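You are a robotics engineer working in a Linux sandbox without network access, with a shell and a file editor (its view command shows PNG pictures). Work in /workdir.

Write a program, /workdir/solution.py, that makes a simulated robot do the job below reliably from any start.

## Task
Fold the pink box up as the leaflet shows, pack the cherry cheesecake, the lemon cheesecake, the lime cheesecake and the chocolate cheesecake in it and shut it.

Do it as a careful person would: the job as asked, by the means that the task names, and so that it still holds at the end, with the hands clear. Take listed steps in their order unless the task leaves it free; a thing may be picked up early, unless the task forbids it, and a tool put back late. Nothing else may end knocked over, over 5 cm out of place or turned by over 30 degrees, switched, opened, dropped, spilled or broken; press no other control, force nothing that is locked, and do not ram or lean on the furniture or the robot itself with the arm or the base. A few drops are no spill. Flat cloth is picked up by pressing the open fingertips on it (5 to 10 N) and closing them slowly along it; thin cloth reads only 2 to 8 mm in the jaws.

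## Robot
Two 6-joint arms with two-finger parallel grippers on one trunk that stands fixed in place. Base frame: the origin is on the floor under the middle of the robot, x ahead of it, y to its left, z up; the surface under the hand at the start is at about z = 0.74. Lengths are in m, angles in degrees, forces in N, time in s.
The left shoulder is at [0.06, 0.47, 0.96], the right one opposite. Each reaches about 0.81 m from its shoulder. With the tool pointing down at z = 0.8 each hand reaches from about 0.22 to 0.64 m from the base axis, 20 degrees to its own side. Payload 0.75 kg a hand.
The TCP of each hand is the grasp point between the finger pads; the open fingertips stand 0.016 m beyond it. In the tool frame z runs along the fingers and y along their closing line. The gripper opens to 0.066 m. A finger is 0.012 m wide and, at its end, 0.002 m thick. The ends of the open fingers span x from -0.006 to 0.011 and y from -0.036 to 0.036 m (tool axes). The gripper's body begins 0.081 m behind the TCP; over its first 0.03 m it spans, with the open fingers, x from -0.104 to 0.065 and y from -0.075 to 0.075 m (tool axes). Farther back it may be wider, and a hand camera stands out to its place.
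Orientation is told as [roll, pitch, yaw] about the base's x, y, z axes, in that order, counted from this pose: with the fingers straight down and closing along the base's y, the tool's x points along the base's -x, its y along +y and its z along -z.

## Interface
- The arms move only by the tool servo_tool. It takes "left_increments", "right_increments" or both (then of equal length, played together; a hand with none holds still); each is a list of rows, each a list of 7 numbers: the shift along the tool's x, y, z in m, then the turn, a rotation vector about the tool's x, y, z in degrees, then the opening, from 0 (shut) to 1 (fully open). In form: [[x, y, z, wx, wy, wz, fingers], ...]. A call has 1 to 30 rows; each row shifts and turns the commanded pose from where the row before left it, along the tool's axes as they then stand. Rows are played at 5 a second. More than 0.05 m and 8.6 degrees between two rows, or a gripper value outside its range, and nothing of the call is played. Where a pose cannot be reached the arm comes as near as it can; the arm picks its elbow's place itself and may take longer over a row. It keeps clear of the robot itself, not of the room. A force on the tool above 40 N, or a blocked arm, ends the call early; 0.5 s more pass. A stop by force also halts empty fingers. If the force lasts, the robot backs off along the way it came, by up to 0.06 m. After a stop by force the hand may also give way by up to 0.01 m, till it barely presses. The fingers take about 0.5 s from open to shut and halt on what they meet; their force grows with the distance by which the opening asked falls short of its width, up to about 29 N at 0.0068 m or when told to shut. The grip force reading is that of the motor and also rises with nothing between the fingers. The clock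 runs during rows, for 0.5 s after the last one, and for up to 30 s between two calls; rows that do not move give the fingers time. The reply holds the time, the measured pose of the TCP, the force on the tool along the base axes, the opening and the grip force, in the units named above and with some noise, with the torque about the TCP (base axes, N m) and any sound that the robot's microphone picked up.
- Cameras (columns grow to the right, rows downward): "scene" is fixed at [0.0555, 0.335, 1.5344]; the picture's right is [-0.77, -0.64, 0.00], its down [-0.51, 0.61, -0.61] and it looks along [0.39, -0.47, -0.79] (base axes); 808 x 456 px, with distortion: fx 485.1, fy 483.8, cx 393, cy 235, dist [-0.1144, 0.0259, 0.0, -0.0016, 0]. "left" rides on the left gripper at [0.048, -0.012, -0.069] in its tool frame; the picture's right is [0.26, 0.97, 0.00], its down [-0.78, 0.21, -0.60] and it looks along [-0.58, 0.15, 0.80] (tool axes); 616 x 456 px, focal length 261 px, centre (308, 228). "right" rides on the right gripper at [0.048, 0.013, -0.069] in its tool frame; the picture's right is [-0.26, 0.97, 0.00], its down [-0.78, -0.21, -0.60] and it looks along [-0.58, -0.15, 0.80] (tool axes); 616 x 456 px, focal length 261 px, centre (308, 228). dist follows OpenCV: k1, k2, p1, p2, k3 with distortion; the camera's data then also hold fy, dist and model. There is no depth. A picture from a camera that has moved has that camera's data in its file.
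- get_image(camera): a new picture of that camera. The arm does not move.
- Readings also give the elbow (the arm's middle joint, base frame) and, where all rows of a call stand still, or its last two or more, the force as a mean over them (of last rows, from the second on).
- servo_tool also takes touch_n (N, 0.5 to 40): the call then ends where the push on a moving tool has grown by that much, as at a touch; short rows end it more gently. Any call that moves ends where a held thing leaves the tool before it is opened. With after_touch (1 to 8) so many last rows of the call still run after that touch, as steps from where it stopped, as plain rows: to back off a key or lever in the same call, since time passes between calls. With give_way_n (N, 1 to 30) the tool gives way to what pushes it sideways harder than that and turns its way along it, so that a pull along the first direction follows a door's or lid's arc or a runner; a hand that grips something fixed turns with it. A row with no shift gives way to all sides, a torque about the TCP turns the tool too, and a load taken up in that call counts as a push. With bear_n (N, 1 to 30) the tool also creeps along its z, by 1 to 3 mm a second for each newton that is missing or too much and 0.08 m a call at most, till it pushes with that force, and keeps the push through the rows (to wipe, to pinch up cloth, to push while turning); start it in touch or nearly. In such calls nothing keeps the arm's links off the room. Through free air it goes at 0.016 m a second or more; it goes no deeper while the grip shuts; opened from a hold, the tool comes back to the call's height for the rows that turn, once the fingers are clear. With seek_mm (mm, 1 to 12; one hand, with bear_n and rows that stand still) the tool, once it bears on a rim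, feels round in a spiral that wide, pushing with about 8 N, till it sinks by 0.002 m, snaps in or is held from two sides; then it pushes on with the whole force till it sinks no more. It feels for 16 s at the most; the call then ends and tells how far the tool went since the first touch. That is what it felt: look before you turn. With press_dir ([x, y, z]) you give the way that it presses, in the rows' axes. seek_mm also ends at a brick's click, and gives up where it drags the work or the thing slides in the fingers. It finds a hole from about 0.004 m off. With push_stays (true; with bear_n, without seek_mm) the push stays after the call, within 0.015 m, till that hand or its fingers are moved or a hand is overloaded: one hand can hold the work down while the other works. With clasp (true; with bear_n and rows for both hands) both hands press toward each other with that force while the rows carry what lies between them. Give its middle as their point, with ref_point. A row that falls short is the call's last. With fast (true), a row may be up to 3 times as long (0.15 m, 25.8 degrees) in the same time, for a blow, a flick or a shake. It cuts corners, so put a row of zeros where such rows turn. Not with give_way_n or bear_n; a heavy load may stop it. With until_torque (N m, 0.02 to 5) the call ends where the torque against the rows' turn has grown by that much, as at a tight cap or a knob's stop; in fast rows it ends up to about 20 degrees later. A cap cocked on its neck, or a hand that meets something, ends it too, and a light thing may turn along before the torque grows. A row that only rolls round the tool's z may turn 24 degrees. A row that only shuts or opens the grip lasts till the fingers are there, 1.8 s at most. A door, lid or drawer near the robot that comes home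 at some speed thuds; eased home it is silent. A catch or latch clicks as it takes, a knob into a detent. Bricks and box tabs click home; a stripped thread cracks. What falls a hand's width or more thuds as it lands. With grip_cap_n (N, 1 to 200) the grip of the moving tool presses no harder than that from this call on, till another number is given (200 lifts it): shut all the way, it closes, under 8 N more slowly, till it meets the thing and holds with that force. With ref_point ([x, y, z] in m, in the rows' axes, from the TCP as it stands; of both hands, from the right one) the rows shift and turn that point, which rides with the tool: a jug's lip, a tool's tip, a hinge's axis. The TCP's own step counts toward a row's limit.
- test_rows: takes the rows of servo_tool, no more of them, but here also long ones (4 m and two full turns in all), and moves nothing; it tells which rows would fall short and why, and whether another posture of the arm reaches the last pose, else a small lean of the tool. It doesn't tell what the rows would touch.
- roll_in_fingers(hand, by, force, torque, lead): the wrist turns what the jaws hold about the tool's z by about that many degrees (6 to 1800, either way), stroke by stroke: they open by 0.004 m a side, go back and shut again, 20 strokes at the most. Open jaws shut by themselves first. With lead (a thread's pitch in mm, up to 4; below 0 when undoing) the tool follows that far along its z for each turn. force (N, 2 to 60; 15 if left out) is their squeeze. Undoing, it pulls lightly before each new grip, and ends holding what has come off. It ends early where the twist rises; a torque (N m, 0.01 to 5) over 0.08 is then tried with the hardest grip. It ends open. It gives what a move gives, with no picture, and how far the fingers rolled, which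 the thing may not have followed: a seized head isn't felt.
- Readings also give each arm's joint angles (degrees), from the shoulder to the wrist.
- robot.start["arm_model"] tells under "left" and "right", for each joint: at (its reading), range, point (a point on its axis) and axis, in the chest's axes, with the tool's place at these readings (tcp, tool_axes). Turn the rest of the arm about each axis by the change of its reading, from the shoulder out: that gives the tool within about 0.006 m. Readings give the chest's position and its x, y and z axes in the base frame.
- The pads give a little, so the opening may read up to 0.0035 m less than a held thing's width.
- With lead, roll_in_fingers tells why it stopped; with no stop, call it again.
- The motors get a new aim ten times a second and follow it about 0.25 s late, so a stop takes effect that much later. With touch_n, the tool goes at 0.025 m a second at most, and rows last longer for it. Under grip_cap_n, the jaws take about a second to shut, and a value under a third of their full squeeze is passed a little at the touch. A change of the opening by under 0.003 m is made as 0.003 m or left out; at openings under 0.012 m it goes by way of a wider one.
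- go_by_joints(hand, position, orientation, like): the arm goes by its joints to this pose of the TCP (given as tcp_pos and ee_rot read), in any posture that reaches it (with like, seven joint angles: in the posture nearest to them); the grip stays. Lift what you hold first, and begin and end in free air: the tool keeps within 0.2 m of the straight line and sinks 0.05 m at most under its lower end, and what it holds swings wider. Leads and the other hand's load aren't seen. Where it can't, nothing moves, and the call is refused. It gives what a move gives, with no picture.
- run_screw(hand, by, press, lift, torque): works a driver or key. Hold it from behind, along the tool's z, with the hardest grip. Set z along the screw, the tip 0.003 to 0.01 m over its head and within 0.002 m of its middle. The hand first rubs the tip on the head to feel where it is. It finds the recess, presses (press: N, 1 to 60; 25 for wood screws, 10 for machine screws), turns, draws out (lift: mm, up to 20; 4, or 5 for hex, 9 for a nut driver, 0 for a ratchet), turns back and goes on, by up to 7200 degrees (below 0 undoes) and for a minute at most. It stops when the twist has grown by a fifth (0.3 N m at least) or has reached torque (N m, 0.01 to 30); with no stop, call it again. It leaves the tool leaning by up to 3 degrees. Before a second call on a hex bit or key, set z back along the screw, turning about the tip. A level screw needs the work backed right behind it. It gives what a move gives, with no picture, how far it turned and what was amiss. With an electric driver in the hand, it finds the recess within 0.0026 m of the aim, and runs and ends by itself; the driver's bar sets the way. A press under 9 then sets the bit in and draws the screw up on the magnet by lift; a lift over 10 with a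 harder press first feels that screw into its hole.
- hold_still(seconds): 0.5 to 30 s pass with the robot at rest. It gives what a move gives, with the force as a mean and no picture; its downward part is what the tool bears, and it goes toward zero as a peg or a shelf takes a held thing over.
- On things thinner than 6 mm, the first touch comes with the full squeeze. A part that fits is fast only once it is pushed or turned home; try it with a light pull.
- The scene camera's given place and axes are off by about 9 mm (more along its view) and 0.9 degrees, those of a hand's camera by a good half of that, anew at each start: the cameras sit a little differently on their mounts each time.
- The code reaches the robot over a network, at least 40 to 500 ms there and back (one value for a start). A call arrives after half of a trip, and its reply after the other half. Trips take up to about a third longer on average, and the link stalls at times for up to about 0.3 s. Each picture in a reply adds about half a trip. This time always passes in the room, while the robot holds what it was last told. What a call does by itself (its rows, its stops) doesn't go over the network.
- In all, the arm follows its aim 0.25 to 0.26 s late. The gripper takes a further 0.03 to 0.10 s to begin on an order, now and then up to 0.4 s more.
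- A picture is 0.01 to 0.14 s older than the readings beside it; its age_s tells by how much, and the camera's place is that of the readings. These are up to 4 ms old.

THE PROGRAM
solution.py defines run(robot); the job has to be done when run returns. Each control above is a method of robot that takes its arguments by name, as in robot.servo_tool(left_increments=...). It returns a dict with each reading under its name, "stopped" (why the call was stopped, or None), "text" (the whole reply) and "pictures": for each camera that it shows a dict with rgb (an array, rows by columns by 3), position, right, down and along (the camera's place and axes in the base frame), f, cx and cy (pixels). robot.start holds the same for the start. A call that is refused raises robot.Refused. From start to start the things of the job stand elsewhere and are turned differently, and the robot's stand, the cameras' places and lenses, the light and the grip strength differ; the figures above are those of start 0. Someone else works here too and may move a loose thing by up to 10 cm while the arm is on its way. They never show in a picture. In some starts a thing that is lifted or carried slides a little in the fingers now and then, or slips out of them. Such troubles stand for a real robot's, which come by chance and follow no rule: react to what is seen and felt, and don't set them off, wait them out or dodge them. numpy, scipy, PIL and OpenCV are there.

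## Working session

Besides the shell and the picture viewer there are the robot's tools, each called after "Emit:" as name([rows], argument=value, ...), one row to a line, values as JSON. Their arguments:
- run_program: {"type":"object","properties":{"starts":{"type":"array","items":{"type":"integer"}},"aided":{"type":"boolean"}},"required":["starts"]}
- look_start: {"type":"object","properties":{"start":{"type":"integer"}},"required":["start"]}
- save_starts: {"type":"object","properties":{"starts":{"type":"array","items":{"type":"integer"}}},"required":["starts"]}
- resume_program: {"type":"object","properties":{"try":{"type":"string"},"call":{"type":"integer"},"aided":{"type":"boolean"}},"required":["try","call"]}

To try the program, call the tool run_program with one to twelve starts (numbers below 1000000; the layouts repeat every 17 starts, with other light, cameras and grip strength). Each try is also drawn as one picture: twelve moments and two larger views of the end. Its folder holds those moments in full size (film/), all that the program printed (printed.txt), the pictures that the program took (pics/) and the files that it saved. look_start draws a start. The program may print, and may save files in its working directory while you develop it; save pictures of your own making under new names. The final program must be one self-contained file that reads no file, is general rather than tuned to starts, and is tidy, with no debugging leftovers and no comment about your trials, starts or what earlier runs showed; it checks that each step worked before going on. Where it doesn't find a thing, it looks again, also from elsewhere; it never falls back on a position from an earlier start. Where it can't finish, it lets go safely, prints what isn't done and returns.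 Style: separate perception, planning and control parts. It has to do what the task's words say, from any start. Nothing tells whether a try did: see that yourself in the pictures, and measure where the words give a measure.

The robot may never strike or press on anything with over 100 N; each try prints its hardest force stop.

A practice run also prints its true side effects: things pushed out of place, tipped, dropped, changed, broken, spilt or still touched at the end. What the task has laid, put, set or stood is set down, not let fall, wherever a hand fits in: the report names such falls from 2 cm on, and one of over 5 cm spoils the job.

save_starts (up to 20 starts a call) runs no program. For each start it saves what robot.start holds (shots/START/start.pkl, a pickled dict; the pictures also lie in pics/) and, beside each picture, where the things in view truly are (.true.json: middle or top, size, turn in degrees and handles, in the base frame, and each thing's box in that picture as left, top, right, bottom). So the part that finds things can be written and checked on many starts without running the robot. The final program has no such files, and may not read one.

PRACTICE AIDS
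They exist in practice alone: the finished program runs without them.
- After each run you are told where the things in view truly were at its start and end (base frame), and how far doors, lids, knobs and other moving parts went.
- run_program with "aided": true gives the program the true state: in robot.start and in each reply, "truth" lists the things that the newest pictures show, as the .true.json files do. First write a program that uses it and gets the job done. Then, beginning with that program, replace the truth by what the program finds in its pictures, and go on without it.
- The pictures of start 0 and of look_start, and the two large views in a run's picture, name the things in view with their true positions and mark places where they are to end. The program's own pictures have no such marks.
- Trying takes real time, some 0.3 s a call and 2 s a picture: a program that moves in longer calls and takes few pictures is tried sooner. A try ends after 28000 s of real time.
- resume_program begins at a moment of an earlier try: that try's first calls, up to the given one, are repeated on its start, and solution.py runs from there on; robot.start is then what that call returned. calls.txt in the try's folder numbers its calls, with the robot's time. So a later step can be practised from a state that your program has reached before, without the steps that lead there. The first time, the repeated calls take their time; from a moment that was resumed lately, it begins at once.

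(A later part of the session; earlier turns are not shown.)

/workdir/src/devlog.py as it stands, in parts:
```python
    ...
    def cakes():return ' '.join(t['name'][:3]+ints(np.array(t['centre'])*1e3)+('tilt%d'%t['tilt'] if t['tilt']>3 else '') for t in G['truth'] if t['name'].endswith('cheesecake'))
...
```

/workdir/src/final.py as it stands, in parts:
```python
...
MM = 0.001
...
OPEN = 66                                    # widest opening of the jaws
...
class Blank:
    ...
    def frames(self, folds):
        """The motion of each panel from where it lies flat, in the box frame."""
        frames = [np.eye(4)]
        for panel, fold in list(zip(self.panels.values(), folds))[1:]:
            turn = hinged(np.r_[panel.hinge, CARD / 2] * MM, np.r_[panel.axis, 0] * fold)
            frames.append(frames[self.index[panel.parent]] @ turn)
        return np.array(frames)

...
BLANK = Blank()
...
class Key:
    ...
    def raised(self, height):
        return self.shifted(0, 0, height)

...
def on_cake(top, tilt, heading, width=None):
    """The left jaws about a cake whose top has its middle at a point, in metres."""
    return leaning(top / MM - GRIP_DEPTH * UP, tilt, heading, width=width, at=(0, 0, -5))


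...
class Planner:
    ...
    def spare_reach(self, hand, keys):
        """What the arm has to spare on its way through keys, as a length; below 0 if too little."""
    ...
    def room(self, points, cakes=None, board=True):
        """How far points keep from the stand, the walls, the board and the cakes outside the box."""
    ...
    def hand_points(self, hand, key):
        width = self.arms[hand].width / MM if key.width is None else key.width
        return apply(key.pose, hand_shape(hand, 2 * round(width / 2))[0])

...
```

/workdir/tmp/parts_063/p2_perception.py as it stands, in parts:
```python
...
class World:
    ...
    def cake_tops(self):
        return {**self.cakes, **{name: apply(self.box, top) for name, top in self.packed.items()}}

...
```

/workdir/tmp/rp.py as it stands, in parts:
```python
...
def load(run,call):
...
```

```bash
cd /workdir; sed -n 1,742p src/parts/p5_job.py | cut -c1-200 | sed -n 1,400p
```

```text
# ==================================================================================================
# The job: each step looks, acts and checks; after a setback it is taken up again from what is seen
# ==================================================================================================

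class Job:
    """The steps of the leaflet, the packing and the shutting."""

    TRIES = 8

    def __init__(self, robot):
        self.rig = Rig(robot)
        self.world, self.planner = self.rig.world, self.rig.planner
        self.uncalibrated = set(HANDS)
        self.pins = {}                       # hand -> the key with which it presses the card down
        self.doubts = {}                     # fold -> its range, while its angle is unconfirmed
        self.locked = False                  # whether the front wall's tabs are in their slots
        self.seated = False                  # whether they were pressed home since it was last held
        self.confirmed = False               # whether the wide view outweighs a close one that fails
        self.spots = list(SPOTS)             # those that are still free
        self.tried = Counter()               # how often each cake has been reached for
        self.taken_from = None               # the key at which the cake in the hand was taken

    def steps(self):
        step = functools.partial
        return [('find the box and the cakes', self.survey),
                ('raise the two sides', self.raise_sides),
                ('fold the four ears', self.fold_ears),
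                ('raise the front wall', self.raise_front),
                ('roll the inner wall over the ears', self.roll_front),
                ('raise the back wall', self.raise_back),
                ('fold the wings and the flap', self.fold_wings),
                *[(f'pack the {flavour} cheesecake', step(self.pack, flavour)) for flavour in FLAVOURS],
                ('shut the box', self.shut)]

    def run(self):
        steps = self.steps()
        for number, (title, action) in enumerate(steps):
            if not self.persist(title, action):
                self.withdraw()
                print('Not done:', '; '.join(title for title, _ in steps[number:]))
                return
        self.withdraw()
        print('The box is folded, packed and shut.')

    def persist(self, title, action):
        for attempt in range(self.TRIES):
            self.confirmed = attempt >= self.TRIES // 2
            try:
                if attempt:
                    self.recover()
                action()
                return True
            except Setback as setback:
                print(f'{title}: {setback}')
        return False

    # ---- Looking ---------------------------------------------------------------------------------

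    def look(self, camera):
        picture = self.rig.look(camera)
        if camera in self.uncalibrated and self.rig.gap(camera) > OPEN - 12 \
                and self.world.fit_mount(picture):
            self.uncalibrated.discard(camera)
        return picture

    def glance(self, hand):
        """Check the box from close by just before acting; returns the picture."""
        before, picture = self.world.place, self.look(hand)
        self.world.nudge(1, 0.3)
        if not self.world.follow([picture]) and not self.confirmed:
            raise Setback('the box is not as it was last seen')
        if norm(self.world.place[:2] - before[:2]) > 0.025:
            raise Setback('the box has moved')
        return picture

    def aim(self, hand):
        """The box frame after a glance."""
        self.glance(hand)
        return self.world.box

    def inspect(self, hand, view):
        """Find the box's place and its doubtful folds from a viewpoint, or else from others."""
        self.go_to_view(hand, view)
        if not self.world.follow([self.look(hand)], self.doubts, anywhere=True):
            self.search_box()
        self.doubts = {}

    def go_to_view(self, hand, view):
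        """Go to a viewpoint in the box frame, or as near to it as the arm reaches."""
        key = view.on(self.world.box)
        back = unit((self.rig.arms[hand].kinematics.shoulder - key.tip) * [1, 1, 0])
        options = [key.shifted(*back * distance) for distance in range(0, 200, 25)]
        self.rig.travel(hand, options[self.planner.choose(hand, [[k] for k in options], np.eye(4))[0]])

    def search_box(self):
        self.release()
        for left, right in zip(TABLE_VIEWS['left'], TABLE_VIEWS['right']):
            self.rig.travel('right', right)
            self.rig.travel('left', left)
            pictures = [self.look(camera) for camera in ('right', 'left', 'scene')]
            if self.world.follow(pictures, self.doubts, anywhere=True):
                self.rig.travel('left', LEFT_PARK)
                return
        raise Setback('the box is not to be seen')

    def survey(self):
        rig, world = self.rig, self.world
        for left, right in zip(TABLE_VIEWS['left'], TABLE_VIEWS['right']):
            rig.jump('right', right)
            rig.jump('left', left)
            scene = self.look('scene')
            if world.find_blank([self.look('right'), scene]):
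                break
        else:
            raise Setback('the flat box is not to be seen')
        self.inspect('right', ABOVE_BASE)
        picture = self.look('left')
        world.align(picture)
        world.board = find_board([(p, world.camera(p)[0]) for p in (picture, scene)])
        self.search_cakes(FLAVOURS)
        rig.travel('left', LEFT_PARK)

    def search_cakes(self, wanted):
        """Look the table over, and the box once it is a tray, until these cakes have been seen."""
        world, best = self.world, {}
        views = TABLE_VIEWS['left'] + [ABOVE_TRAY.on(world.box)] * self.locked
        for view in views[:1] + views[:0:-1]:
            self.go_to_view('left', view.on(inverse(world.box)))
            picture = self.look('left')
            world.follow([picture])
            camera = world.camera(picture)[0]
            packed = [apply(world.box, top) for top in world.packed.values()]
            for height in (BOARD_SIZE[2] + CAKE_HEIGHT, CAKE_HEIGHT):
                for sighting in find_cakes(picture, camera, TABLE + height * MM):
                    flavour = flavour_of(sighting.tint)
                    if flavour in wanted and sighting.score > best.get(flavour, 0) \
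                            and all(norm(sighting.top - top) > 0.025 for top in packed):
                        best[flavour] = sighting.score
                        world.cakes[flavour] = fit_rim(picture, camera, sighting.top)[0]
            if len(best) == len(wanted):
                return
        raise Setback('no cheesecake seen of ' + ', '.join(set(wanted) - set(best)))

    # ---- Holding the box down, letting go and moving it ------------------------------------------

    def pin(self, hand, options, force):
        """Press the card on the table with a hand's fingertips, unless it already does so."""
        if any(self.pins.get(hand) is option for option in options):
            return
        self.release(hand)
        key = self.planner.pick(hand, options)
        self.rig.travel(hand, key.raised(65).jaws(OPEN), self.world.box)
        box = self.aim(hand)
        self.rig.approach(hand, key.raised(9), box)
        self.pins[hand] = key
        self.rig.move(box, step=4, **{hand: [key.pressing(4), key.pressing(force)]})

    def release(self, *hands):
        """Take these hands, or both, off the card that they press."""
        for hand in hands or HANDS:
            if self.pins.pop(hand, None):
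                goal = self.rig.goal[hand]
                self.rig.move(step=15, **{hand: [goal, goal.raised(85)]})

    def let_go(self):
        """Open the working hand and draw it back, then take the other one off the card."""
        if self.world.held is not None:
            self.put_back()
        for hand in HANDS:
            goal = self.rig.goal[hand]
            if hand not in self.pins and goal.tip[2] < TABLE + 0.14:
                wider = goal.jaws(min(OPEN, self.rig.gap(hand) + 16), rows=3)
                self.rig.move(step=12, grip=Rig.FULL_GRIP,
                              **{hand: [wider, self.planner.retreat(hand, wider)]})
        self.release()
        self.world.nudge(8, 3)

    def recover(self):
        self.let_go()
        if self.world.cakes:
            self.rig.travel('left', LEFT_PARK)
            self.inspect('right', ABOVE_LID if self.locked else ABOVE_BASE)

    def withdraw(self):
        """Leave the hands empty and clear of everything."""
        for action in (self.let_go, lambda: self.rig.travel('left', LEFT_PARK),
                       lambda: self.rig.travel('right', TABLE_VIEWS['right'][0])):
            try:
                action()
            except Setback as setback:
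                print(f'withdraw: {setback}')

    def bring_box(self, name, *later):
        """See to it that the box lies where a stage can be done, and later ones too if possible."""
        for _ in range(3):
            if self.planner.suits(name):
                return
            holds = [CREASES[side].astride(self.world.angle(side)) for side in ('side_r', 'side_l')
                     if self.world.angle(side) > 60]
            places = self.planner.places_near(name, turning=bool(holds))
            place, slack = self.planner.station((name, *later), places)
            if later and slack < 0.002:
                place, slack = self.planner.station([name], places)
            if place is None:
                raise Setback('there is no room to move the box within reach')
            if norm((place - self.world.place) * [1, 1, 0.15]) < 0.008:
                return
            self.release()
            holds = [key for key in holds if self.planner.can_slide('right', key, place)]
            if self.locked:
                self.slide_by_front(place)
            elif holds:
                self.slide_by_side(place, holds[0])
            else:
                self.drag(place)

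    def way_to(self, place):
        """Box frames from where the box lies to a place."""
        count = int(norm((place - self.world.place) * [1, 1, 0.2]) / 0.01) + 2
        return [on_table(p) for p in np.linspace(self.world.place, place, count)[1:]]

    def drag(self, place):
        """Draw the flat blank along under two fingertips."""
        self.pin('right', BASE_PINS['right'], 9)
        key = self.pins['right'].pressing(9)
        pull = 4 * unit(np.r_[place[:2] - self.world.place[:2], 0])
        keys = [key.on(box) for box in self.way_to(np.r_[place[:2], self.world.place[2]])]
        self.rig.move(right=[replace(k, force=k.force + pull) for k in keys])
        self.world.nudge(15, 6, np.r_[place[:2], self.world.place[2]])
        self.release()
        self.inspect('right', ABOVE_BASE)

    def slide_by_side(self, place, key):
        rig, world = self.rig, self.world
        rig.travel('left', LEFT_PARK)
        rig.travel('right', key.backed(50), world.box)
        rig.approach('right', key, self.aim('right'))
        rig.grasp('right', 'the card', (0.8, 6))
        way = self.way_to(place)
        rig.move(right=[key.jaws(0).on(box) for box in way])
        world.nudge(8, 3, place)
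        rig.move(way[-1], step=15, right=[key.jaws(40, rows=3), key.backed(60)])
        self.inspect('right', ABOVE_BASE)

    def grip_front(self, grip):
        """Take the finished front wall between the left fingers."""
        rig = self.rig
        key = self.planner.pick('left', [on_wall(22, 36, tilt) for tilt in (6, 10, 14)])
        self.inspect('left', BEFORE_FRONT)
        rig.travel('left', key.raised(55), self.world.box)
        rig.approach('left', key, self.aim('left'))
        self.seated = False
        rig.grasp('left', 'the front wall', (6, 16), grip, rest=3)
        return key

    def slide_by_front(self, place):
        key = self.grip_front(8)
        way = self.way_to(place)
        self.rig.move(left=[key.jaws(0).on(box) for box in way])
        self.world.nudge(6, 2, place)
        self.rig.move(way[-1], step=15, grip=Rig.FULL_GRIP, left=[key.jaws(36, rows=3), key.raised(70)])
        self.check_front()
        self.press_front(10)

    # ---- Folding ---------------------------------------------------------------------------------

    def stand(self, crease, inset, roll):
        """Set the standing finger on the card; returns the box frame as the finger felt it."""
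        rig, box, key = self.rig, self.world.box, crease.key(inset, roll, OPEN)
        rig.approach('right', key.raised(7), box, tolerance=1)
        rig.move(box, step=3, right=[key.raised(1), key.pressing(5)])
        box = pose(position=np.clip(rig.error('right'), -0.004, 0.004)) @ box
        rig.rebase('right', key.on(box))
        return box

    def pinch(self, crease, target):
        """Pinch a panel's edge once, and fold it as far towards a target as the hold allows."""
        rig, world, name = self.rig, self.world, crease.hinges[0]
        fold = max(0, world.angle(*crease.hinges))
        above = crease.key(*crease.start(fold), OPEN).raised(crease.length * sind(fold) + 25)
        rig.travel('right', above, world.box)
        self.glance('right')
        fold = max(0, world.angle(*crease.hinges))
        inset, roll = crease.start(fold)
        box = self.stand(crease, inset, roll)
        self.doubts[name] = 0, 110
        world.nudge(8, 2)
        world.loosen(1 + fold / 10, *[ear for ear in EARS if ear.endswith(name[-2:])])
        try:
            if fold - roll < 22:
                self.lift_edge(crease, inset, crease.lifting(inset, fold, roll), box)
            else:
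                stages = crease.bending(inset, fold, roll, target)
                self.bend_panel(crease, inset, stages, box, 30 if stages[-1][0] == target else 1)
        except Slipped:
            world.loosen(15, name)
        finally:
            self.unpinch(crease, inset, box)

    def lift_edge(self, crease, inset, stages, box):
        """Squeeze a low panel's edge lightly and take it up by rolling the hand."""
        rig, rest, press = self.rig, crease.rest(stages[-1][0]), crease.LIFTING_PRESS
        self.world.expect(8, **{crease.hinges[0]: rest})
        keys = [crease.touching(inset, stage, press, 3).jaws(0) for stage in stages]
        rig.move(right=rig.goal['right'].pressing(press))
        rig.move(box, rest=3, grip=11 if stages[0][0] < crease.FLAT else 8, right=keys[0].jaws(0, 4))
        if rig.gap('right') < crease.width(inset, *stages[0]) - 12:
            raise Setback("the finger missed the card's edge")
        rig.arms['right'].holding = True
        rig.move(box, rest=4, right=keys[1:])
        rig.arms['right'].holding = False
        rig.move(box, right=[crease.touching(inset, stage, 16, 2).jaws(0)
                             for stage in stages[::-2] if stage[0] > rest])

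    def bend_panel(self, crease, inset, stages, box, held):
        """Close the jaws over a panel, hold it there for so many seconds and ease it back."""
        rig, rest, press = self.rig, crease.rest(stages[-1][0], held), crease.BENDING_PRESS
        self.world.expect(8, **{crease.hinges[0]: rest})
        keys = [replace(rig.goal['right'].on(inverse(box)).pressing(press), rows=3)]
        for fold, roll in stages:
            key, over = crease.touching(inset, (fold, roll), press, 2), fold - roll - 85
            keys.append(key.jaws(key.width - np.clip(1 + over / 10, 1, 1.5)))
        rig.move(box, turn=4, grip=Rig.FULL_GRIP, right=keys)
        rig.wait(held)

        # The jaws answer a row sooner than the arm, so they are told a row later.
        back = [crease.touching(inset, stage, 7) for stage in stages[::-1]
                if stage[0] > rest or stage is stages[-1]]
        rig.move(box, right=[key.jaws(last.width) for last, key in zip(back, back[1:])] + back[-1:])

    def unpinch(self, crease, inset, box):
        """Open the jaws about the standing finger and lift them off the panel."""
        rig, rest = self.rig, self.world.angle(crease.hinges[0])
        roll = np.degrees(np.arcsin(rig.goal['right'].pose[:3, 2] @ box[:3, :3] @ crease.outward))
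        upright = max(0, min(roll, rest - 60))
        width = min(OPEN, max(rig.arms['right'].opening, rig.gap('right')) + 4)
        wider = min(OPEN, max(width, crease.width(inset, rest, upright) + 12))
        loose, clear = crease.key(inset, roll, width), crease.key(inset, upright, wider)
        rig.move(box, step=15, grip=Rig.FULL_GRIP, right=[
            replace(loose.pressing(6), rows=2), loose.raised(4), replace(clear.raised(9), rows=3),
            clear.raised(65)])

    def crease_up(self, name, stages, view, target, enough, least):
        """Pinch a panel until it stays at an angle that is enough, or at last at the least one."""
        crease = CREASES[name]
        for pinches in range(8):
            if self.world.angle(*crease.hinges) > (enough if pinches < 5 else least):
                return
            self.bring_box(*stages)
            self.pinch(crease, target)
            self.inspect('right', view)
        raise Setback('the panel does not stay up')

    def raise_sides(self):
        """Raise the far side first, unless the box has to be turned for it by the near one."""
        planner, names = self.planner, ['side_l', 'side_r']
        if self.world.angle('side_l') < 5 and not planner.suits('side_l') and planner.station(
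                ['side_l'], planner.places_near('side_l', turning=False), 0.002)[1] < 0.002:
            names.reverse()
        for name in names:
            self.crease_up(name, [name], ABOVE_BASE, 143, 81, 76)

    def twist(self, name):
        """Grip a panel by its faces, fold it over and ease it back to where it rests."""
        rig, world, twist = self.rig, self.world, TWISTS[name]
        rig.travel('right', twist.key(world.folds).backed(45).jaws(26), world.box)
        box = self.aim('right')
        folds, rest = world.folds, rest_angle(twist.target, twist.held)
        rig.approach('right', twist.key(folds), box)
        self.doubts[name] = -20, 120
        world.nudge(4, 2)
        rig.grasp('right', 'the card', (0.8, 6))
        world.loosen(30, name)
        rig.move(box, rest=4, right=twist.sweep(folds, world.angle(name)))
        if rig.gap('right') < 0.8:
            raise Setback('the card slipped from the fingers')
        world.expect(4, **{name: rest})
        if twist.held:
            rig.wait(twist.held)
        back = twist.sweep(folds, rest)[-2::-1]
        rig.move(box, step=12, right=back + [back[-1].jaws(20, rows=3), back[-1].backed(45)])

    def fold_ears(self):
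        def open_ears():
            return [ear for ear in EARS if self.world.angle(ear) < TWISTS[ear].least]

        for ear in open_ears():
            self.bring_box('ears', 'front', 'roll')
            self.pin('left', FRONT_PINS[ear[-2:]], 14)
            self.twist(ear)
            self.world.loosen(2, 'side' + ear[-2:])
        self.release()
        self.rig.travel('left', LEFT_PARK)
        self.inspect('right', ABOVE_BASE)
        if open_ears():
            raise Setback('an ear has sprung back')

    def raise_front(self):
```

```bash
cd /workdir; sed -n 400,742p src/parts/p5_job.py
```

```text
    def raise_front(self):
        rig, world = self.rig, self.world
        if world.angle('front') > 25:
            return
        self.crease_up('inner', ('front', 'roll'), ABOVE_FRONT, 60, 16, 14)
        self.bring_box('front', 'roll')
        self.pin('right', BASE_PINS['right'], 19)
        (above, low), wedge, away = front_scoop()
        rig.travel('left', above, world.box)
        box = self.aim('left')
        rig.approach('left', low, box)
        self.doubts.update(front=(0, 70), inner=(0, 60))
        rig.move(box, step=7, rest=4, left=wedge)
        rig.move(box, step=12, left=away)
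        world.expect(6, front=35)
        world.loosen(4, 'inner', *EARS[::3])
        world.nudge(3, 1)
        self.inspect('left', BEFORE_FRONT)
        if world.angle('front') < 25:
            raise Setback('the front wall did not come up')

    def roll_front(self):
        rig, world = self.rig, self.world
        if not self.locked:
            self.bring_box('roll')
            self.pin('right', BASE_PINS['right'], 19)
            rolls = [front_roll(tilt) for tilt in (30, 32, 34, 37, 40)]
            chosen = self.planner.choose('left', [sum(roll, []) for roll in rolls], world.box, 0)[0]
            begin, peck, ease, level, down = rolls[chosen]
            rig.clicks = 0
            rig.travel('left', begin[0].backed(25), world.box)
            box = self.aim('left')
            self.doubts.update(front=(0, 95), top=(0, 90), inner=(0, 130))
            rig.approach('left', begin, box)
            world.expect(15, front=55, top=15, inner=60)
            rig.move(box, step=7, rest=12, left=peck)
            rig.move(box, step=10, left=ease)
            rig.move(box, step=6, rest=3, left=level)
            rig.move(box, step=4, rest=3, left=down)
            self.release('right')
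            self.lock(self.draw_in())
        self.go_to_view('right', ABOVE_LID)
        self.check_front()
        self.press_front(15)

    def check_front(self):
        """See that the front wall stands, as it only does while its tabs hold."""
        self.doubts['front'] = 30, 95
        self.inspect('left', BEFORE_FRONT)
        self.locked = self.world.angle('front') > 78
        if not self.locked:
            self.world.expect(15, top=60, inner=60)
            raise Setback('the front wall is not locked')

    def press_front(self, seconds):
        """Bear on the front wall, and on the lid if it is down: tabs go home and folds take a set."""
        rig = self.rig
        key = self.planner.pick('left', [on_front_edge(tilt) for tilt in (3, 6, 9, 12)])
        rig.travel('left', key.raised(38), self.world.box)
        box = self.aim('left')
        rig.approach('left', key.raised(9), box, tolerance=1)
        rig.move(box, step=3, rest=3, left=[key.raised(2).pressing(4), key.pressing(24)])
        rig.wait(seconds)
        rig.move(box, step=10, left=[key.raised(2), key.raised(48)])
        self.world.nudge(2, 1)
        self.seated = True

    def draw_in(self):
        """Draw the box nearer by the half-rolled wall while the left hand comes upright."""
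        place = self.planner.station(['lock'], self.planner.places_ahead('lock'), 0.008)[0]
        if place is None:
            raise Setback('there is no room to draw the box within reach')
        half = on_table((self.world.place + place) / 2)
        self.rig.move(step=8, turn=3, grip=Rig.FULL_GRIP, left=[
            straddling(-72, 27, 18, 17, x=ASIDE).on(half),
            straddling(-73, 22, 9, 14, x=ASIDE).on(on_table(place))])
        self.world.nudge(4, 1, place)
        return self.world.box

    def lock(self, box):
        """Close the double wall and drive its tabs into their slots."""
        rig, world = self.rig, self.world
        world.expect(5, front=90, top=45, inner=120, side_l=87, side_r=87)
        rig.move(box, step=2, rest=3, left=on_wall(20, 0, 8, ASIDE).jaws(0, rows=3))
        for tilt in (0, -6):
            if not rig.clicks and 13.5 < rig.gap('left') < 28:
                self.lever_inner_wall(box, tilt)
        if not rig.clicks and 6 < rig.gap('left') < 14:
            self.press_ridge(box)
        if not rig.clicks:
            world.expect(15, front=70, top=40, inner=90)
            raise Setback('the tabs did not click')
        self.locked = True
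        world.expect(1, front=90, side_l=89, side_r=89, **dict.fromkeys(EARS, 90))
        world.expect(3, top=77, inner=102)
        self.doubts = {}
        wide = on_wall(17, 28, 8, ASIDE)
        rig.move(box, step=15, left=[wide.jaws(28, rows=3), wide.raised(60)])

    def lever_inner_wall(self, box, least_tilt):
        """Shut an inner wall whose tabs have run aground: the inner finger lifts it as it pushes."""
        levers = [wall_lever(tilt) for tilt in range(least_tilt, 7, 3)]
        down, shut = levers[self.planner.choose('left', [down for down, _ in levers], box, -0.003)[0]]
        self.rig.move(box, step=4, left=down)
        self.rig.move(box, step=2, rest=3, left=shut)

    def press_ridge(self, box):
        """Press on the closed wall's top, with the jaws just tight enough to guide the tabs."""
        rig = self.rig
        rig.travel('right', on_ridge(-10, 100), box)
        rig.move(box, step=14, right=[on_ridge(-76, 75), on_ridge(-76, 62)])
        for force, width in ((14, 7), (24, 7), (24, 9), (24, 0), *[(26, 10), (26, 0)] * 3):
            if not rig.clicks:
                rig.move(box, step=2, rest=3, right=on_ridge(-75, 53, force),
                         left=on_wall(17, width, 8, ASIDE).jaws(width, rows=3).pressing(6))
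        rig.move(box, step=12, right=[on_ridge(-75, 56), on_ridge(-70, 75), on_ridge(0, 110)])

    def raise_back(self):
        """Tip the box so that the right hand gets under the lid, and swing lid and back wall up."""
        rig, world = self.rig, self.world
        if world.angle('back') > 25:
            return
        self.bring_box('back', 'wings')
        self.inspect('right', ABOVE_LID)
        wall = self.grip_front(Rig.FULL_GRIP).jaws(0)
        box = world.box
        self.doubts.update(back=(0, 70), lid=(-10, 40))
        rig.travel('right', beyond_flap(345, 30), box)
        rig.move(box, turn=4, left=[wall.on(tipped(part * TIPPING)) for part in np.arange(1, 5) / 4])
        rig.move(box, step=12, right=beyond_flap(288, 22))
        rig.move(box, left=[wall.on(tipped(angle)) for angle in np.linspace(TIPPING, 0, 8)[1:]],
                 right=[under_flap(40 - angle, 0).on(tipped(angle))
                        for angle in np.linspace(TIPPING, 0, 8)[1:]])
        world.expect(8, back=36, lid=10)
        world.nudge(4, 1.5)
        rig.move(box, rest=3, right=[under_flap(angle, 8) for angle in range(41, 91, 7)])
        rig.move(box, rest=18, right=[under_flap(91, angle) for angle in (15, 22, 30)])
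        rig.move(box, right=[under_flap(91, 20), under_flap(91, 10),
                             *[under_flap(angle, 5) for angle in range(85, 29, -8)],
                             behind(280, 125), beyond_flap(360, 90)])
        rig.move(box, step=15, left=[wall.jaws(30, rows=3), wall.jaws(30).raised(60)])
        self.inspect('right', ABOVE_LID)
        if world.angle('back') < 25:
            raise Setback('the back wall did not come up')

    def fold_wings(self):
        def unfolded():
            return [name for name in (*WINGS, 'flap') if self.world.angle(name) < TWISTS[name].least]

        for name in unfolded():
            self.bring_box('wings')
            self.pin('left', BASE_PINS['left'], 15)
            self.doubts.update(back=(0, 60), lid=(-10, 40))
            self.twist(name)
            if name == 'flap':
                self.world.expect(6, back=min(self.world.angle('back'), 19))
            self.world.loosen(4, 'back', 'lid', name)
            self.inspect('right', ABOVE_LID)
        if unfolded():
            raise Setback('a wing or the flap has sprung back')
        self.release()

    # ---- Packing and shutting --------------------------------------------------------------------

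    def see_cake(self, flavour, near, reach):
        """The middle of a cake's top, seen by the left hand within reach of a point; or None.

        Where the loose cakes around it stand is noted too.
        """
        picture = self.look('left')
        self.world.follow([picture])
        camera, guesses = self.world.camera(picture)[0], []
        for sighting in find_cakes(picture, camera, near[2], near[:2] - 0.1, near[:2] + 0.1)[::-1]:
            name = flavour_of(sighting.tint)
            if name == flavour:
                guesses.insert(0, sighting.top)
            elif name in self.world.cakes and norm(sighting.top - near) > 0.04:
                self.world.cakes[name] = sighting.top
        for guess in guesses + [near]:
            top, share = fit_rim(picture, camera, guess)
            if share > 0.4 and norm(top[:2] - near[:2]) < reach:
                return top
        return None

    def pack(self, flavour):
        rig, world = self.rig, self.world
        waiting = [name for name in FLAVOURS if name not in world.packed]
        if not self.locked and not world.packed:
            self.roll_front()
        self.bring_box('pack')
        self.check_front()
        if not self.seated:
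            self.press_front(10)
        if self.tried[flavour] or not world.packed:
            self.search_cakes(waiting)
        self.tried[flavour] += 1

        # Far cakes have to be held with leaning fingers, which suits the back row.
        shoulder = rig.arms['left'].kinematics.shoulder
        waiting.sort(key=lambda name: -norm(world.cakes[name] - shoulder))
        spot = self.spots[waiting.index(flavour)]
        tilts = self.planner.spot_tilts(spot)
        tilt = self.take_cake(flavour, tilts)
        self.place_cake(on_spot(spot, np.clip(tilt, *tilts), 0))
        top = self.see_cake(flavour, apply(world.box, spot_top(spot)),
                            0.008 if self.tried[flavour] < 2 else 0.015)
        if top is None:
            raise Setback('the cake is not on its spot')
        world.packed[flavour] = apply(inverse(world.box), top)
        self.spots.remove(spot)

    def take_cake(self, flavour, tilts):
        """Lift a cake with a light grip; returns the fingers' tilt."""
        def key_now():
            return on_cake(world.cakes[flavour], *grasp)

        def look_again(reach):
            top = self.see_cake(flavour, world.cakes[flavour], reach)
            if top is None:
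                raise Setback('the cake is not where it was seen')
            world.cakes[flavour] = top

        rig, world = self.rig, self.world
        grasp = None
        for _ in range(3):
            last, grasp = grasp, self.planner.cake_grasp(flavour, tilts)
            if last and np.allclose(grasp, last, atol=7):
                break
            rig.travel('left', key_now().raised(60))
            look_again(0.03)
        rig.approach('left', key_now().raised(28), tolerance=1.5)
        look_again(0.01)
        key, top = key_now(), world.cakes[flavour]
        rig.move(step=8, free=True, left=key)
        rig.grasp('left', 'the cake', (34, 50), grip=4, rest=8)
        del world.cakes[flavour]
        self.taken_from, world.held = key.jaws(0), inverse(key.pose) @ pose(position=top)
        rig.move(step=12, left=self.taken_from.raised(45))
        return grasp[0]

    def place_cake(self, key):
        """Carry the cake to a key in the box, allowing for how it is seen to sit in the fingers."""
        rig, world = self.rig, self.world
        rig.travel('left', key.raised(65), world.box, lowest=73)
        picture = self.glance('left')
        if rig.gap('left') < 30:
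            raise Setback('the cake slipped from the fingers')
        cake = world.tool('left') @ world.held
        top, share = fit_rim(picture, world.camera(picture)[0], cake[:3, 3], cake[:3, 2])
        slid = (top - cake[:3, 3]) @ world.tool('left')[:3, :3] * [1, 0, 1] * (share > 0.3)
        key = key.shifted(*-np.clip(key.pose[:3, :3] @ slid / MM, -6, (6, 6, 0)))
        rig.approach('left', key.raised(35), world.box, tolerance=2)
        self.set_down(key.on(world.box))
        world.nudge(2, 1)

    def set_down(self, key):
        rig = self.rig
        rig.move(step=7, rest=2, left=key.raised(-1))
        self.world.held = None
        rig.move(left=key.raised(-1).jaws(CAKE_FREE, rows=3))
        rig.move(step=12, left=key.jaws(CAKE_FREE).raised(75))

    def put_back(self):
        """Set a cake that is still in the fingers down where it was taken."""
        if self.rig.gap('left') > 30:
            self.rig.travel('left', self.taken_from.raised(40), lowest=73)
            self.set_down(self.taken_from)
        self.world.held = None

    def swing_lid(self):
        """Take the lid up from behind and lean it over until the flap hangs above the front wall."""
        rig, world = self.rig, self.world
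        if world.angle('back', 'lid') < 60:
            self.inspect('right', ABOVE_LID)
            box, back, lid = world.box, world.angle('back'), world.angle('lid')
            _, y, z = card_point('lid', 0, 276.2, 0, back=back, lid=lid)
            under = max(12, z - 50)
            rig.travel('right', behind(y + 30, z + 50, OPEN), box)
            rig.move(box, free=True, right=[behind(y + 25, under, OPEN), behind(y - 15, under, OPEN)])
        else:
            # A lid that has sprung back is bent evenly at its two creases.
            box, lid = world.box, min(world.angle('back', 'lid') / 2, 67)
            back = min(world.angle('back', 'lid') - lid, 90)
            rig.travel('right', behind_lid(back, lid, -35), box)
        self.doubts.update(back=(0, 95), lid=(0, 95))
        rig.move(box, step=15, right=[behind_lid(angle, lid, (angle - 90) / 5)
                                      for angle in np.linspace(back, 90, 9)])
        rig.move(box, step=10, right=[behind_lid(90, angle, force=angle / 22)
                                      for angle in np.linspace(min(lid + 8, 67), 67, 8)])
        world.expect(2, back=89)
        world.expect(4, lid=67)
        world.nudge(4, 1)

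    def tuck(self):
        """Bend the flap in behind the front wall and press the lid down; the right hand backs the box."""
        rig, world = self.rig, self.world
        flap = world.angle('flap')
        self.doubts.update(back=(0, 95), lid=(0, 95), flap=(0, 110))
        rig.travel('left', on_flap(23, flap, 30, back=90), world.box)
        box = self.aim('left')
        rig.approach('left', on_flap(23, flap, 8, back=90), box)
        rig.move(box, step=5, left=on_flap(23, flap + 5))
        rig.approach('right', [behind_lid(90, 67, -25), behind(100, 90, OPEN),
                               behind(94, 38, OPEN, at=(5, 0, 0))], box)
        backing = [behind(84, 38, OPEN, force=(0, -force, 0), at=(5, 0, 0)) for force in (1, 2.5)]
        rig.move(box, step=5, right=backing[0])
        rig.move(box, step=5, rest=3, right=backing[1],
                 left=[on_flap(23, angle, force=(angle - 55) / 20) for angle in (70, 80, 90, 100, 106)])
        rig.move(box, rest=3, left=[on_flap(slope, np.interp(slope, (12, 17), (100, 106)), force=2.5)
                                    for slope in (20, 17, 14, 12)])
        rig.move(box, turn=5, rest=3, left=[on_lid(11, 30, 30, 2), on_lid(10, 10, 32, 2), on_lid(9, 3, 32, 2)])
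        rig.move(box, step=4, rest=12, left=[on_lid(5, 3, 32, 3), on_lid(1, 3, 32, 5), on_lid(0, 3, 32, 12)])
        rig.move(box, step=6, left=[on_lid(0, 3, 32, off=5), on_lid(0, 3, 32, off=50)],
                 right=behind(110, 70, OPEN))
        world.expect(2, back=87, lid=92, flap=88)
        world.nudge(4, 1)

    def is_shut(self):
        angle = self.world.angle
        return angle('back') > 80 and angle('back', 'lid') > 174 and angle('flap') > 70

    def shut(self):
        self.go_to_view('right', ABOVE_LID)
        self.check_front()
        if not self.is_shut():
            if self.world.angle('back', 'lid') < 130:
                self.bring_box('pack')
                self.go_to_view('left', BEFORE_FRONT)
            self.swing_lid()
            self.inspect('left', BEFORE_FRONT)
            self.tuck()
            self.inspect('left', BEFORE_FRONT)
        if not self.is_shut():
            raise Setback('the lid is not down')
        self.press_front(25)
        self.doubts.update(back=(40, 95), lid=(40, 95))
        self.inspect('left', BEFORE_FRONT)
        if not self.is_shut():
            raise Setback('the lid has come up again')


def run(robot):
    Job(robot).run()
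```

```bash
cd /workdir/tmp; cat rp.py; cat > q17.py <<'EOF'
from rp import *
for d in sorted(glob.glob('/workdir/runs/066_*')):
    f=sorted(glob.glob(d+'/job_*step.pkl'))[-4];job=pickle.load(open(f,'rb'))[0];w=job.world;P=job.planner
    print(d[-8:],{k:(v/MM).round().tolist() for k,v in w.cakes.items()},'board',(w.board*[1e3,1e3,57.3]).round())
d='/workdir/runs/066_start114'
f=sorted(glob.glob(d+'/job_*step.pkl'))[-4];job=pickle.load(open(f,'rb'))[0];w=job.world;P=job.planner
others=w.cake_tops();top=others.pop('lime');frames=BLANK.frames(w.folds)
outward = np.degrees(np.arctan2(*(top - w.arms['left'].kinematics.shoulder)[1::-1]))
for tilt in range(10,56,6):
    key=on_cake(top,tilt,outward,OPEN);pts=P.hand_points('left',key)
    print(tilt,P.room(pts,others.values(),True),P.room(pts,others.values(),False),P.spare_reach('left',[key,key.raised(70)]))
EOF
python3 q17.py; grep -n "def find_cakes" -A62 ../src/parts/p2_perception.py; grep -n "def fit_rim" -A50 ../src/parts/p2_perception.py
```

```text
"""offline replay of looks: load(run,start,call) -> world, pictures, args, kwargs, truth"""
import sys,glob,json,pickle,time
sys.path.insert(0,'/workdir/src')
from devlog import *
import final as F
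def load(run,call):
    d='/workdir/runs/'+run.replace('_','_start')
    w,ps,a,k,tr=pickle.load(open(f'{d}/w{call:04d}.pkl','rb'))
    pics=[]
    for e in ps:
        cam,c,j=e[:3]
        if len(e)>3:data=dict(e[3]);data['rgb']=cv2.imdecode(data['rgb'],1)
        else:
            gi=[int(l.split()[0]) for l in open(d+'/calls.txt') if 'get_image' in l]
            fs=[f for f in sorted(glob.glob(d+'/pics/*.png')) if not f.split('/')[-1].startswith('000')]
            f=fs[gi.index(c)];data=json.load(open(f[:-4]+'.json'));data['rgb']=cv2.imread(f)[...,::-1]
        p=Picture(cam,data);p.joints=j;w.__dict__.setdefault('packed',{});w.__dict__.setdefault('held',None);w.sort_pixels(p);pics.append(p)
    return w,pics,a,k,tr
def show(ims,n=3,name='m1'):
    ims=[cv2.resize(i,(616,456)) if i.shape[1]==808 else i for i in ims]
    while len(ims)%n:ims.append(ims[0]*0)
    cv2.imwrite(f'/workdir/tmp/{name}.png',np.vstack([np.hstack(ims[i:i+n]) for i in range(0,len(ims),n)]))
def desc(w,f,tr):
    G['truth']=tr;w2=copy.deepcopy(w);w2.state=f.state
    return f'{"ok " if f.good else "BAD"} {f.matched}/{f.edges} s{f.stray:.3f} c{f.cover:.0f} '+compare(w2)
start111 {'lime': [507.0, 126.0, 773.0], 'chocolate': [582.0, 102.0, 774.0], 'lemon': [434.0, 152.0, 764.0]} board [462. 148. -18.]
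start114 {'lemon': [464.0, 130.0, 765.0], 'chocolate': [618.0, 111.0, 774.0], 'lime': [546.0, 121.0, 764.0]} board [494. 132.  -6.]
_start35 {'chocolate': [592.0, 75.0, 775.0], 'lime': [515.0, 78.0, 774.0], 'lemon': [439.0, 81.0, 764.0]} board [478.  84.  -4.]
_start36 {'lime': [459.0, 64.0, 769.0], 'chocolate': [535.0, 75.0, 773.0], 'lemon': [379.0, 55.0, 769.0]} board [418.  64.   6.]
_start38 {'lime': [460.0, 75.0, 766.0], 'lemon': [542.0, 63.0, 765.0], 'chocolate': [378.0, 87.0, 773.0]} board [490.  80.  -8.]
_start41 {'chocolate': [511.0, 134.0, 774.0], 'lime': [436.0, 121.0, 765.0], 'lemon': [356.0, 107.0, 769.0]} board [398. 120.  10.]
_start42 {'lime': [487.0, 92.0, 774.0], 'chocolate': [566.0, 87.0, 773.0], 'lemon': [411.0, 96.0, 766.0]} board [442. 104.  -2.]
_start44 {'lemon': [446.0, 79.0, 765.0], 'lime': [371.0, 47.0, 768.0], 'chocolate': [299.0, 18.0, 774.0]} board [402.  68.  24.]
10 -0.0036020570665415887 0.02885130580223713 0.021369036818737697
16 -0.003984073754107134 0.025212654892990835 0.040376046413765715
22 -0.004298633811483868 0.021742760407165322 0.05191978352365872
28 -0.0045422908528571695 0.016860726315665955 0.03904513977600273
34 -0.004712375320693454 0.01181404895476919 0.002538128761111683
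40 -0.004807023733970342 0.0067582915295859875 -0.03352237824984091
46 -0.004825199104865776 0.0019132521400116887 -0.040042350892106976
52 -0.004766702300212691 0.0002498633590864996 -0.022063191600966574
599:def find_cakes(picture, camera, height, low=(0.2, -0.3), high=(0.72, 0.36)):
600-    """The rings of cream at a height, the clearest first, with their toppings' colour against it."""
601-    grid, colour, clear = plan_view(picture, camera, height, low, high, MM)
602-    rows, columns = clear.shape
603-    margin, bearings = 32, np.arange(24) * 15
604-    green = np.pad(cv2.GaussianBlur(colour[..., 1], (0, 0), 0.8), margin)
605-    blue = np.pad(cv2.GaussianBlur(colour[..., 2], (0, 0), 2), margin)
606-    clear = np.pad(clear, margin)
607-
608-    def out(image, bearing, *radii):
609-        corners = [(margin + round(r * cosd(bearing)), margin + round(r * sind(bearing)))
610-                   for r in radii]
611-        return np.array([image[i:i + rows:2, j:j + columns:2] for i, j in corners])
612-
613-    total = seen = 0
614-    for bearing in bearings:
615-        edge = out(green, bearing, 19, 21, 23).max(0) - out(green, bearing, 25, 27, 29).min(0)
616-        topping = out(blue, bearing, 19, 21, 23).max(0) - out(blue, bearing, 11).min(0)
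617-        visible = out(clear, bearing, 20, 28).all(0)
618-        total = total + visible * np.clip(np.minimum(edge, topping) / 0.25, -1, 1)
619-        seen = seen + visible
620-    score = cv2.GaussianBlur(np.float32(total / np.maximum(seen, 20)), (0, 0), 1)
621-
622-    colour = np.pad(colour, ((margin, margin), (margin, margin), (0, 0)))
623-    ring = np.round(20.5 * np.array([cosd(bearings), sind(bearings)])).astype(int)
624-    sightings = []
625-    while score.max() > 0.5:
626-        i, j = np.unravel_index(score.argmax(), score.shape)
627-        u, v = margin + 2 * i, margin + 2 * j
628-        tint = np.median(colour[u - 9:u + 10, v - 9:v + 10], axis=(0, 1)) \
629-            - np.median(colour[u + ring[0], v + ring[1]], axis=0)
630-        sightings.append(Sighting(float(score[i, j]), grid[2 * i, 2 * j], tint))
631-        cv2.circle(score, (int(j), int(i)), 20, 0, -1)
632-    return sightings
633-
634-
635-def flavour_of(tint):
636-    """Which cake has a topping of this log colour against its cream."""
637-    known = {'cherry': (-0.25, -1.15), 'lemon': (0, -0.1), 'lime': (-0.5, -0.25),
638-             'chocolate': (-1.1, -1.35)}
639-    weights = np.array([[2, -2], [1, 0]])
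640-    return min(known, key=lambda name: norm(weights @ (tint[:2] - known[name])))
641-
642-
643-def fit_rim(picture, camera, guess, up=UP):
644-    """The middle of a cake's top from the edge of its cream, and the share of it that was seen."""
645-    bearings = np.arange(60)[:, None] * 6
646-    first = unit(np.cross(up, [1, 0, 0]))
647-    spokes = cosd(bearings) * first + sind(bearings) * np.cross(up, first)
648-    green = np.ascontiguousarray(picture.colour[..., 1])
649-
650-    def measure(top, reach):
651-        steps = np.arange(-reach - 1, reach + 1.01, 0.25)
652-        points = top + (CREAM_RADIUS + steps)[:, None] * spokes[:, None] * MM
653-        pixels = picture.pixel(apply(inverse(camera), points))
654-        line = picture.sample(green, pixels)
655-        drop = (line[:, :-4] - line[:, 4:]) / (line.max(1, keepdims=True) + 10)
656-        near_peak = np.abs(np.arange(drop.shape[1]) - drop.argmax(1)[:, None]) <= 3
657-        weight = np.maximum(drop, 0) ** 2 * near_peak + 1e-9
658-        clear = picture.inside(pixels).all(1) & (picture.sample(picture.robot, pixels).max(1) < 0.5)
659-        ray = top + CREAM_RADIUS * MM * spokes - camera[:3, 3]
660-        jacobian = (spokes - up * (dot(ray, spokes) / (ray @ up))[:, None]) / MM
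661-        return jacobian, weight @ steps[2:-2] / weight.sum(1), 1.0 * (clear & (drop.max(1) > 0.08))
643:def fit_rim(picture, camera, guess, up=UP):
644-    """The middle of a cake's top from the edge of its cream, and the share of it that was seen."""
645-    bearings = np.arange(60)[:, None] * 6
646-    first = unit(np.cross(up, [1, 0, 0]))
647-    spokes = cosd(bearings) * first + sind(bearings) * np.cross(up, first)
648-    green = np.ascontiguousarray(picture.colour[..., 1])
649-
650-    def measure(top, reach):
651-        steps = np.arange(-reach - 1, reach + 1.01, 0.25)
652-        points = top + (CREAM_RADIUS + steps)[:, None] * spokes[:, None] * MM
653-        pixels = picture.pixel(apply(inverse(camera), points))
654-        line = picture.sample(green, pixels)
655-        drop = (line[:, :-4] - line[:, 4:]) / (line.max(1, keepdims=True) + 10)
656-        near_peak = np.abs(np.arange(drop.shape[1]) - drop.argmax(1)[:, None]) <= 3
657-        weight = np.maximum(drop, 0) ** 2 * near_peak + 1e-9
658-        clear = picture.inside(pixels).all(1) & (picture.sample(picture.robot, pixels).max(1) < 0.5)
659-        ray = top + CREAM_RADIUS * MM * spokes - camera[:3, 3]
660-        jacobian = (spokes - up * (dot(ray, spokes) / (ray @ up))[:, None]) / MM
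661-        return jacobian, weight @ steps[2:-2] / weight.sum(1), 1.0 * (clear & (drop.max(1) > 0.08))
662-
663-    guess = np.array(guess, float)
664-    top, _, left = robust_update(guess, np.diag([0.02, 0.02, 0.004]) ** 2, guess, measure,
665-                                 (5, 4, 3, 2), 1.0)
666-    return top, float(np.mean(left < 0.6))
```

```bash
cd /workdir; grep -n "BOARD_SIZE =\|CAKE_HEIGHT =\|CAKE_RADIUS =\|CAKE_RADIUS," src/parts/*.py | head; grep -n "def find_board" -A28 src/parts/p2_perception.py; grep -n "def cake_tops" -B3 -A14 src/parts/p2_perception.py; cat tmp/q15.py; cat tmp/ed.py; cat solution.py; cat src/faults.py
```

```text
src/parts/p1_models.py:51:CAKE_RADIUS, CAKE_HEIGHT, CREAM_RADIUS = 24, 23.5, 22.8
src/parts/p1_models.py:52:BOARD_SIZE = (320, 100, 10)
577:def find_board(views, cell=0.004):
578-    """The place of the blue-grey board from (picture, camera) views, or None."""
579-    votes = 0
580-    for picture, camera in views:
581-        grid, colour, clear = plan_view(picture, camera, TABLE + BOARD_SIZE[2] * MM,
582-                                        (0.15, -0.2), (0.72, 0.36), cell)
583-        if clear.sum() > 3000:
584-            clear &= colour[..., 1] > np.median(colour[..., 1][clear]) - 0.7
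585-            blue = colour @ [-1, -1, 2] - 3 * np.maximum(0, colour @ [1, -2, 1] - 0.15)
586-            votes += clear * np.clip((blue - np.percentile(blue[clear], 35) - 0.75) / 0.3, -1, 1)
587-    if np.isscalar(votes):
588-        return None
589-    x, y = np.meshgrid(*[np.arange(-48, 49) * cell / MM] * 2, indexing='ij')
590-    beyond = np.maximum(np.abs(x) - BOARD_SIZE[0] / 2, np.abs(y) - BOARD_SIZE[1] / 2)
591-    template = np.where(beyond < 0, 1.0, -1.0 * (beyond < 16)) / np.sum(beyond < 0)
592-    place, score = best_match(grid, votes, np.float32(template), range(-90, 90, 2))
593-    return place if score > 0.45 else None
594-
595-
596-Sighting = namedtuple('Sighting', 'score top tint')
597-
598-
599-def find_cakes(picture, camera, height, low=(0.2, -0.3), high=(0.72, 0.36)):
600-    """The rings of cream at a height, the clearest first, with their toppings' colour against it."""
601-    grid, colour, clear = plan_view(picture, camera, height, low, high, MM)
602-    rows, columns = clear.shape
603-    margin, bearings = 32, np.arange(24) * 15
604-    green = np.pad(cv2.GaussianBlur(colour[..., 1], (0, 0), 0.8), margin)
605-    blue = np.pad(cv2.GaussianBlur(colour[..., 2], (0, 0), 2), margin)
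363-                            [apply(view @ cake, CAKE_HULL) for cake in cakes],
364-                            view @ self.box @ BLANK.frames(self.folds))
365-
366:    def cake_tops(self):
367-        return {**self.cakes, **{name: apply(self.box, top) for name, top in self.packed.items()}}
368-
369-    def robot_parts(self, hand):
370-        """Convex pieces that cover an arm and its gripper."""
371-        arm, block = self.arms[hand], cuboid(*[(-45, 45)] * 3)
372-        shoulder, elbow, _, wrist = arm.kinematics.links(arm.joints)[2][1:5]
373-        return [apply(self.tool(hand), piece) for piece in hand_parts(hand, arm.width)] + [
374-            np.vstack([block + elbow, block + end]) for end in (shoulder, wrist)]
375-
376-    def fit_mount(self, picture):
377-        """Correct a hand camera's mount by where it shows its own open fingers."""
378-        arm, mount = self.arms[picture.camera], self.MOUNT[picture.camera]
379-        points, along, away = finger_edges(arm.width)
380-        red = np.ascontiguousarray(picture.colour[..., 0])
from rp import *
for d in sorted(glob.glob('/workdir/runs/%s_start*'%sys.argv[1])):
    last={};out=[]
    for f in sorted(glob.glob(d+'/w*.pkl')):
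        for t in pickle.load(open(f,'rb'))[4] or []:
            if t['name'].endswith(('cheesecake','board')):
                c=np.array(t['centre'])*1e3;n=t['name'][:4]
                if n in last and last[n][1][2]<770 and c[2]>758 and c[2]<770 and norm(c-last[n][1])>3:out.append(f'{n} c{last[n][0]}-{f[-7:-4]} {ints(c-last[n][1])}')
                if n=='cake' and n in last and norm(c-last[n][1])>3:out.append(f'board c{f[-7:-4]} {ints(c-last[n][1])}')
                last[n]=f[-7:-4],c
    print(d[-11:],out)
import sys,glob
def rep(old,new,count=1):
    hits=[f for f in sorted(glob.glob('/workdir/src/parts/p*.py')) if old in open(f).read()]
    assert len(hits)==1,(len(hits),old[:80])
    s=open(hits[0]).read();assert count==0 or s.count(old)==count,(s.count(old),old[:80]);open(hits[0],'w').write(s.replace(old,new))
def repdef(start,end,new):
    """replace from the line that begins with start up to (not including) end"""
    hits=[f for f in sorted(glob.glob('/workdir/src/parts/p*.py')) if start in open(f).read()]
    assert len(hits)==1,(len(hits),start)
    s=open(hits[0]).read();assert s.count(start)==1,start;a=s.index(start);b=s.index(end,a+len(start));open(hits[0],'w').write(s[:a]+new+s[b:])
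import sys,os;sys.path.insert(0,'/workdir/src')
import devlog,faults
def run(robot):
    n=int(os.getcwd().split('start')[-1])
    def prepare(job):
        if n==111:faults.tuck_early(job)
        if n==114:faults.tuck_mid(job)
        if n==44:faults.drop_cake(job)
        if n==35:faults.shifts(job,1);faults.cake_shifts(job,1)
        if n==38:faults.shifts(job,2)
        if n==41:faults.cake_shifts(job,3);faults.drop_cake(job,5)
    devlog.main(robot,patience=14,prepare=prepare,probe='press_front|set_down|grip_front')
"""fault injection for practice"""
import numpy as np
from final import *
import devlog
from devlog import log,wrap,G
def once(cls,name,fn,nth=1):
    n=[0]
    @wrap(cls,name)
    def _(old,s,*a,**k):
        n[0]+=1
        return fn(old,s,*a,**k) if n[0]==nth else old(s,*a,**k)
def tuck_early(job):
    def f(old,s):
        s.doubts.update(back=(0,95),lid=(0,95),flap=(0,110));raise Setback('FAKE before tuck')
    once(Job,'tuck',f)
def tuck_mid(job):
    done=[]
    @wrap(Rig,'move')
    def _(old,s,*a,**k):
        old(s,*a,**k)
        if not done and k.get('step')==5 and k.get('rest')==3 and 'left' in k and 'right' in k:done.append(1);raise Setback('FAKE mid tuck')
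def drop_cake(job,nth=2):
    def f(old,s,*a):
        r=old(s,*a);log('FAKE drop')
        s.rig.call('servo_tool',left_increments=[[0]*6+[.9]]*4);s.rig.call('servo_tool',left_increments=[[0]*6+[0]]*4);return r
    once(Job,'take_cake',f,nth)
def shifts(job,seed=0,every=45):
    rng=np.random.default_rng(seed);nxt=[rng.integers(20,every)+20]
    @wrap(Rig,'travel')
    def _(old,s,hand,key,frame=None,lowest=0):
        w=s.world
        if G['calls']>nxt[0] and frame is not None and not job.pins and w.held is None and not any(a.holding for a in s.arms.values()) and w.angle('back','lid')<100:
            nxt[0]=G['calls']+every+rng.integers(0,30);a=rng.uniform(0,6.28);d=rng.uniform(.03,.09)
            w.state[w.PLACE]+=[d*np.cos(a),d*np.sin(a),rng.uniform(-.25,.25)];log('FAKE shift %.0f mm at %.0f deg'%(d*1e3,a*57.3));frame=w.box
        return old(s,hand,key,frame,lowest)
def cake_shifts(job,seed=0):
    rng=np.random.default_rng(seed);seen=set()
    @wrap(Job,'take_cake')
    def _(old,s,fl,*a):
        if fl not in seen and fl in('cherry','lime'):
            seen.add(fl);an=rng.uniform(1.6,4.7);s.world.cakes[fl]=s.world.cakes[fl]+rng.uniform(.04,.07)*np.array([np.cos(an),np.sin(an),0]);log('FAKE cake shift')
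        return old(s,fl,*a)
```

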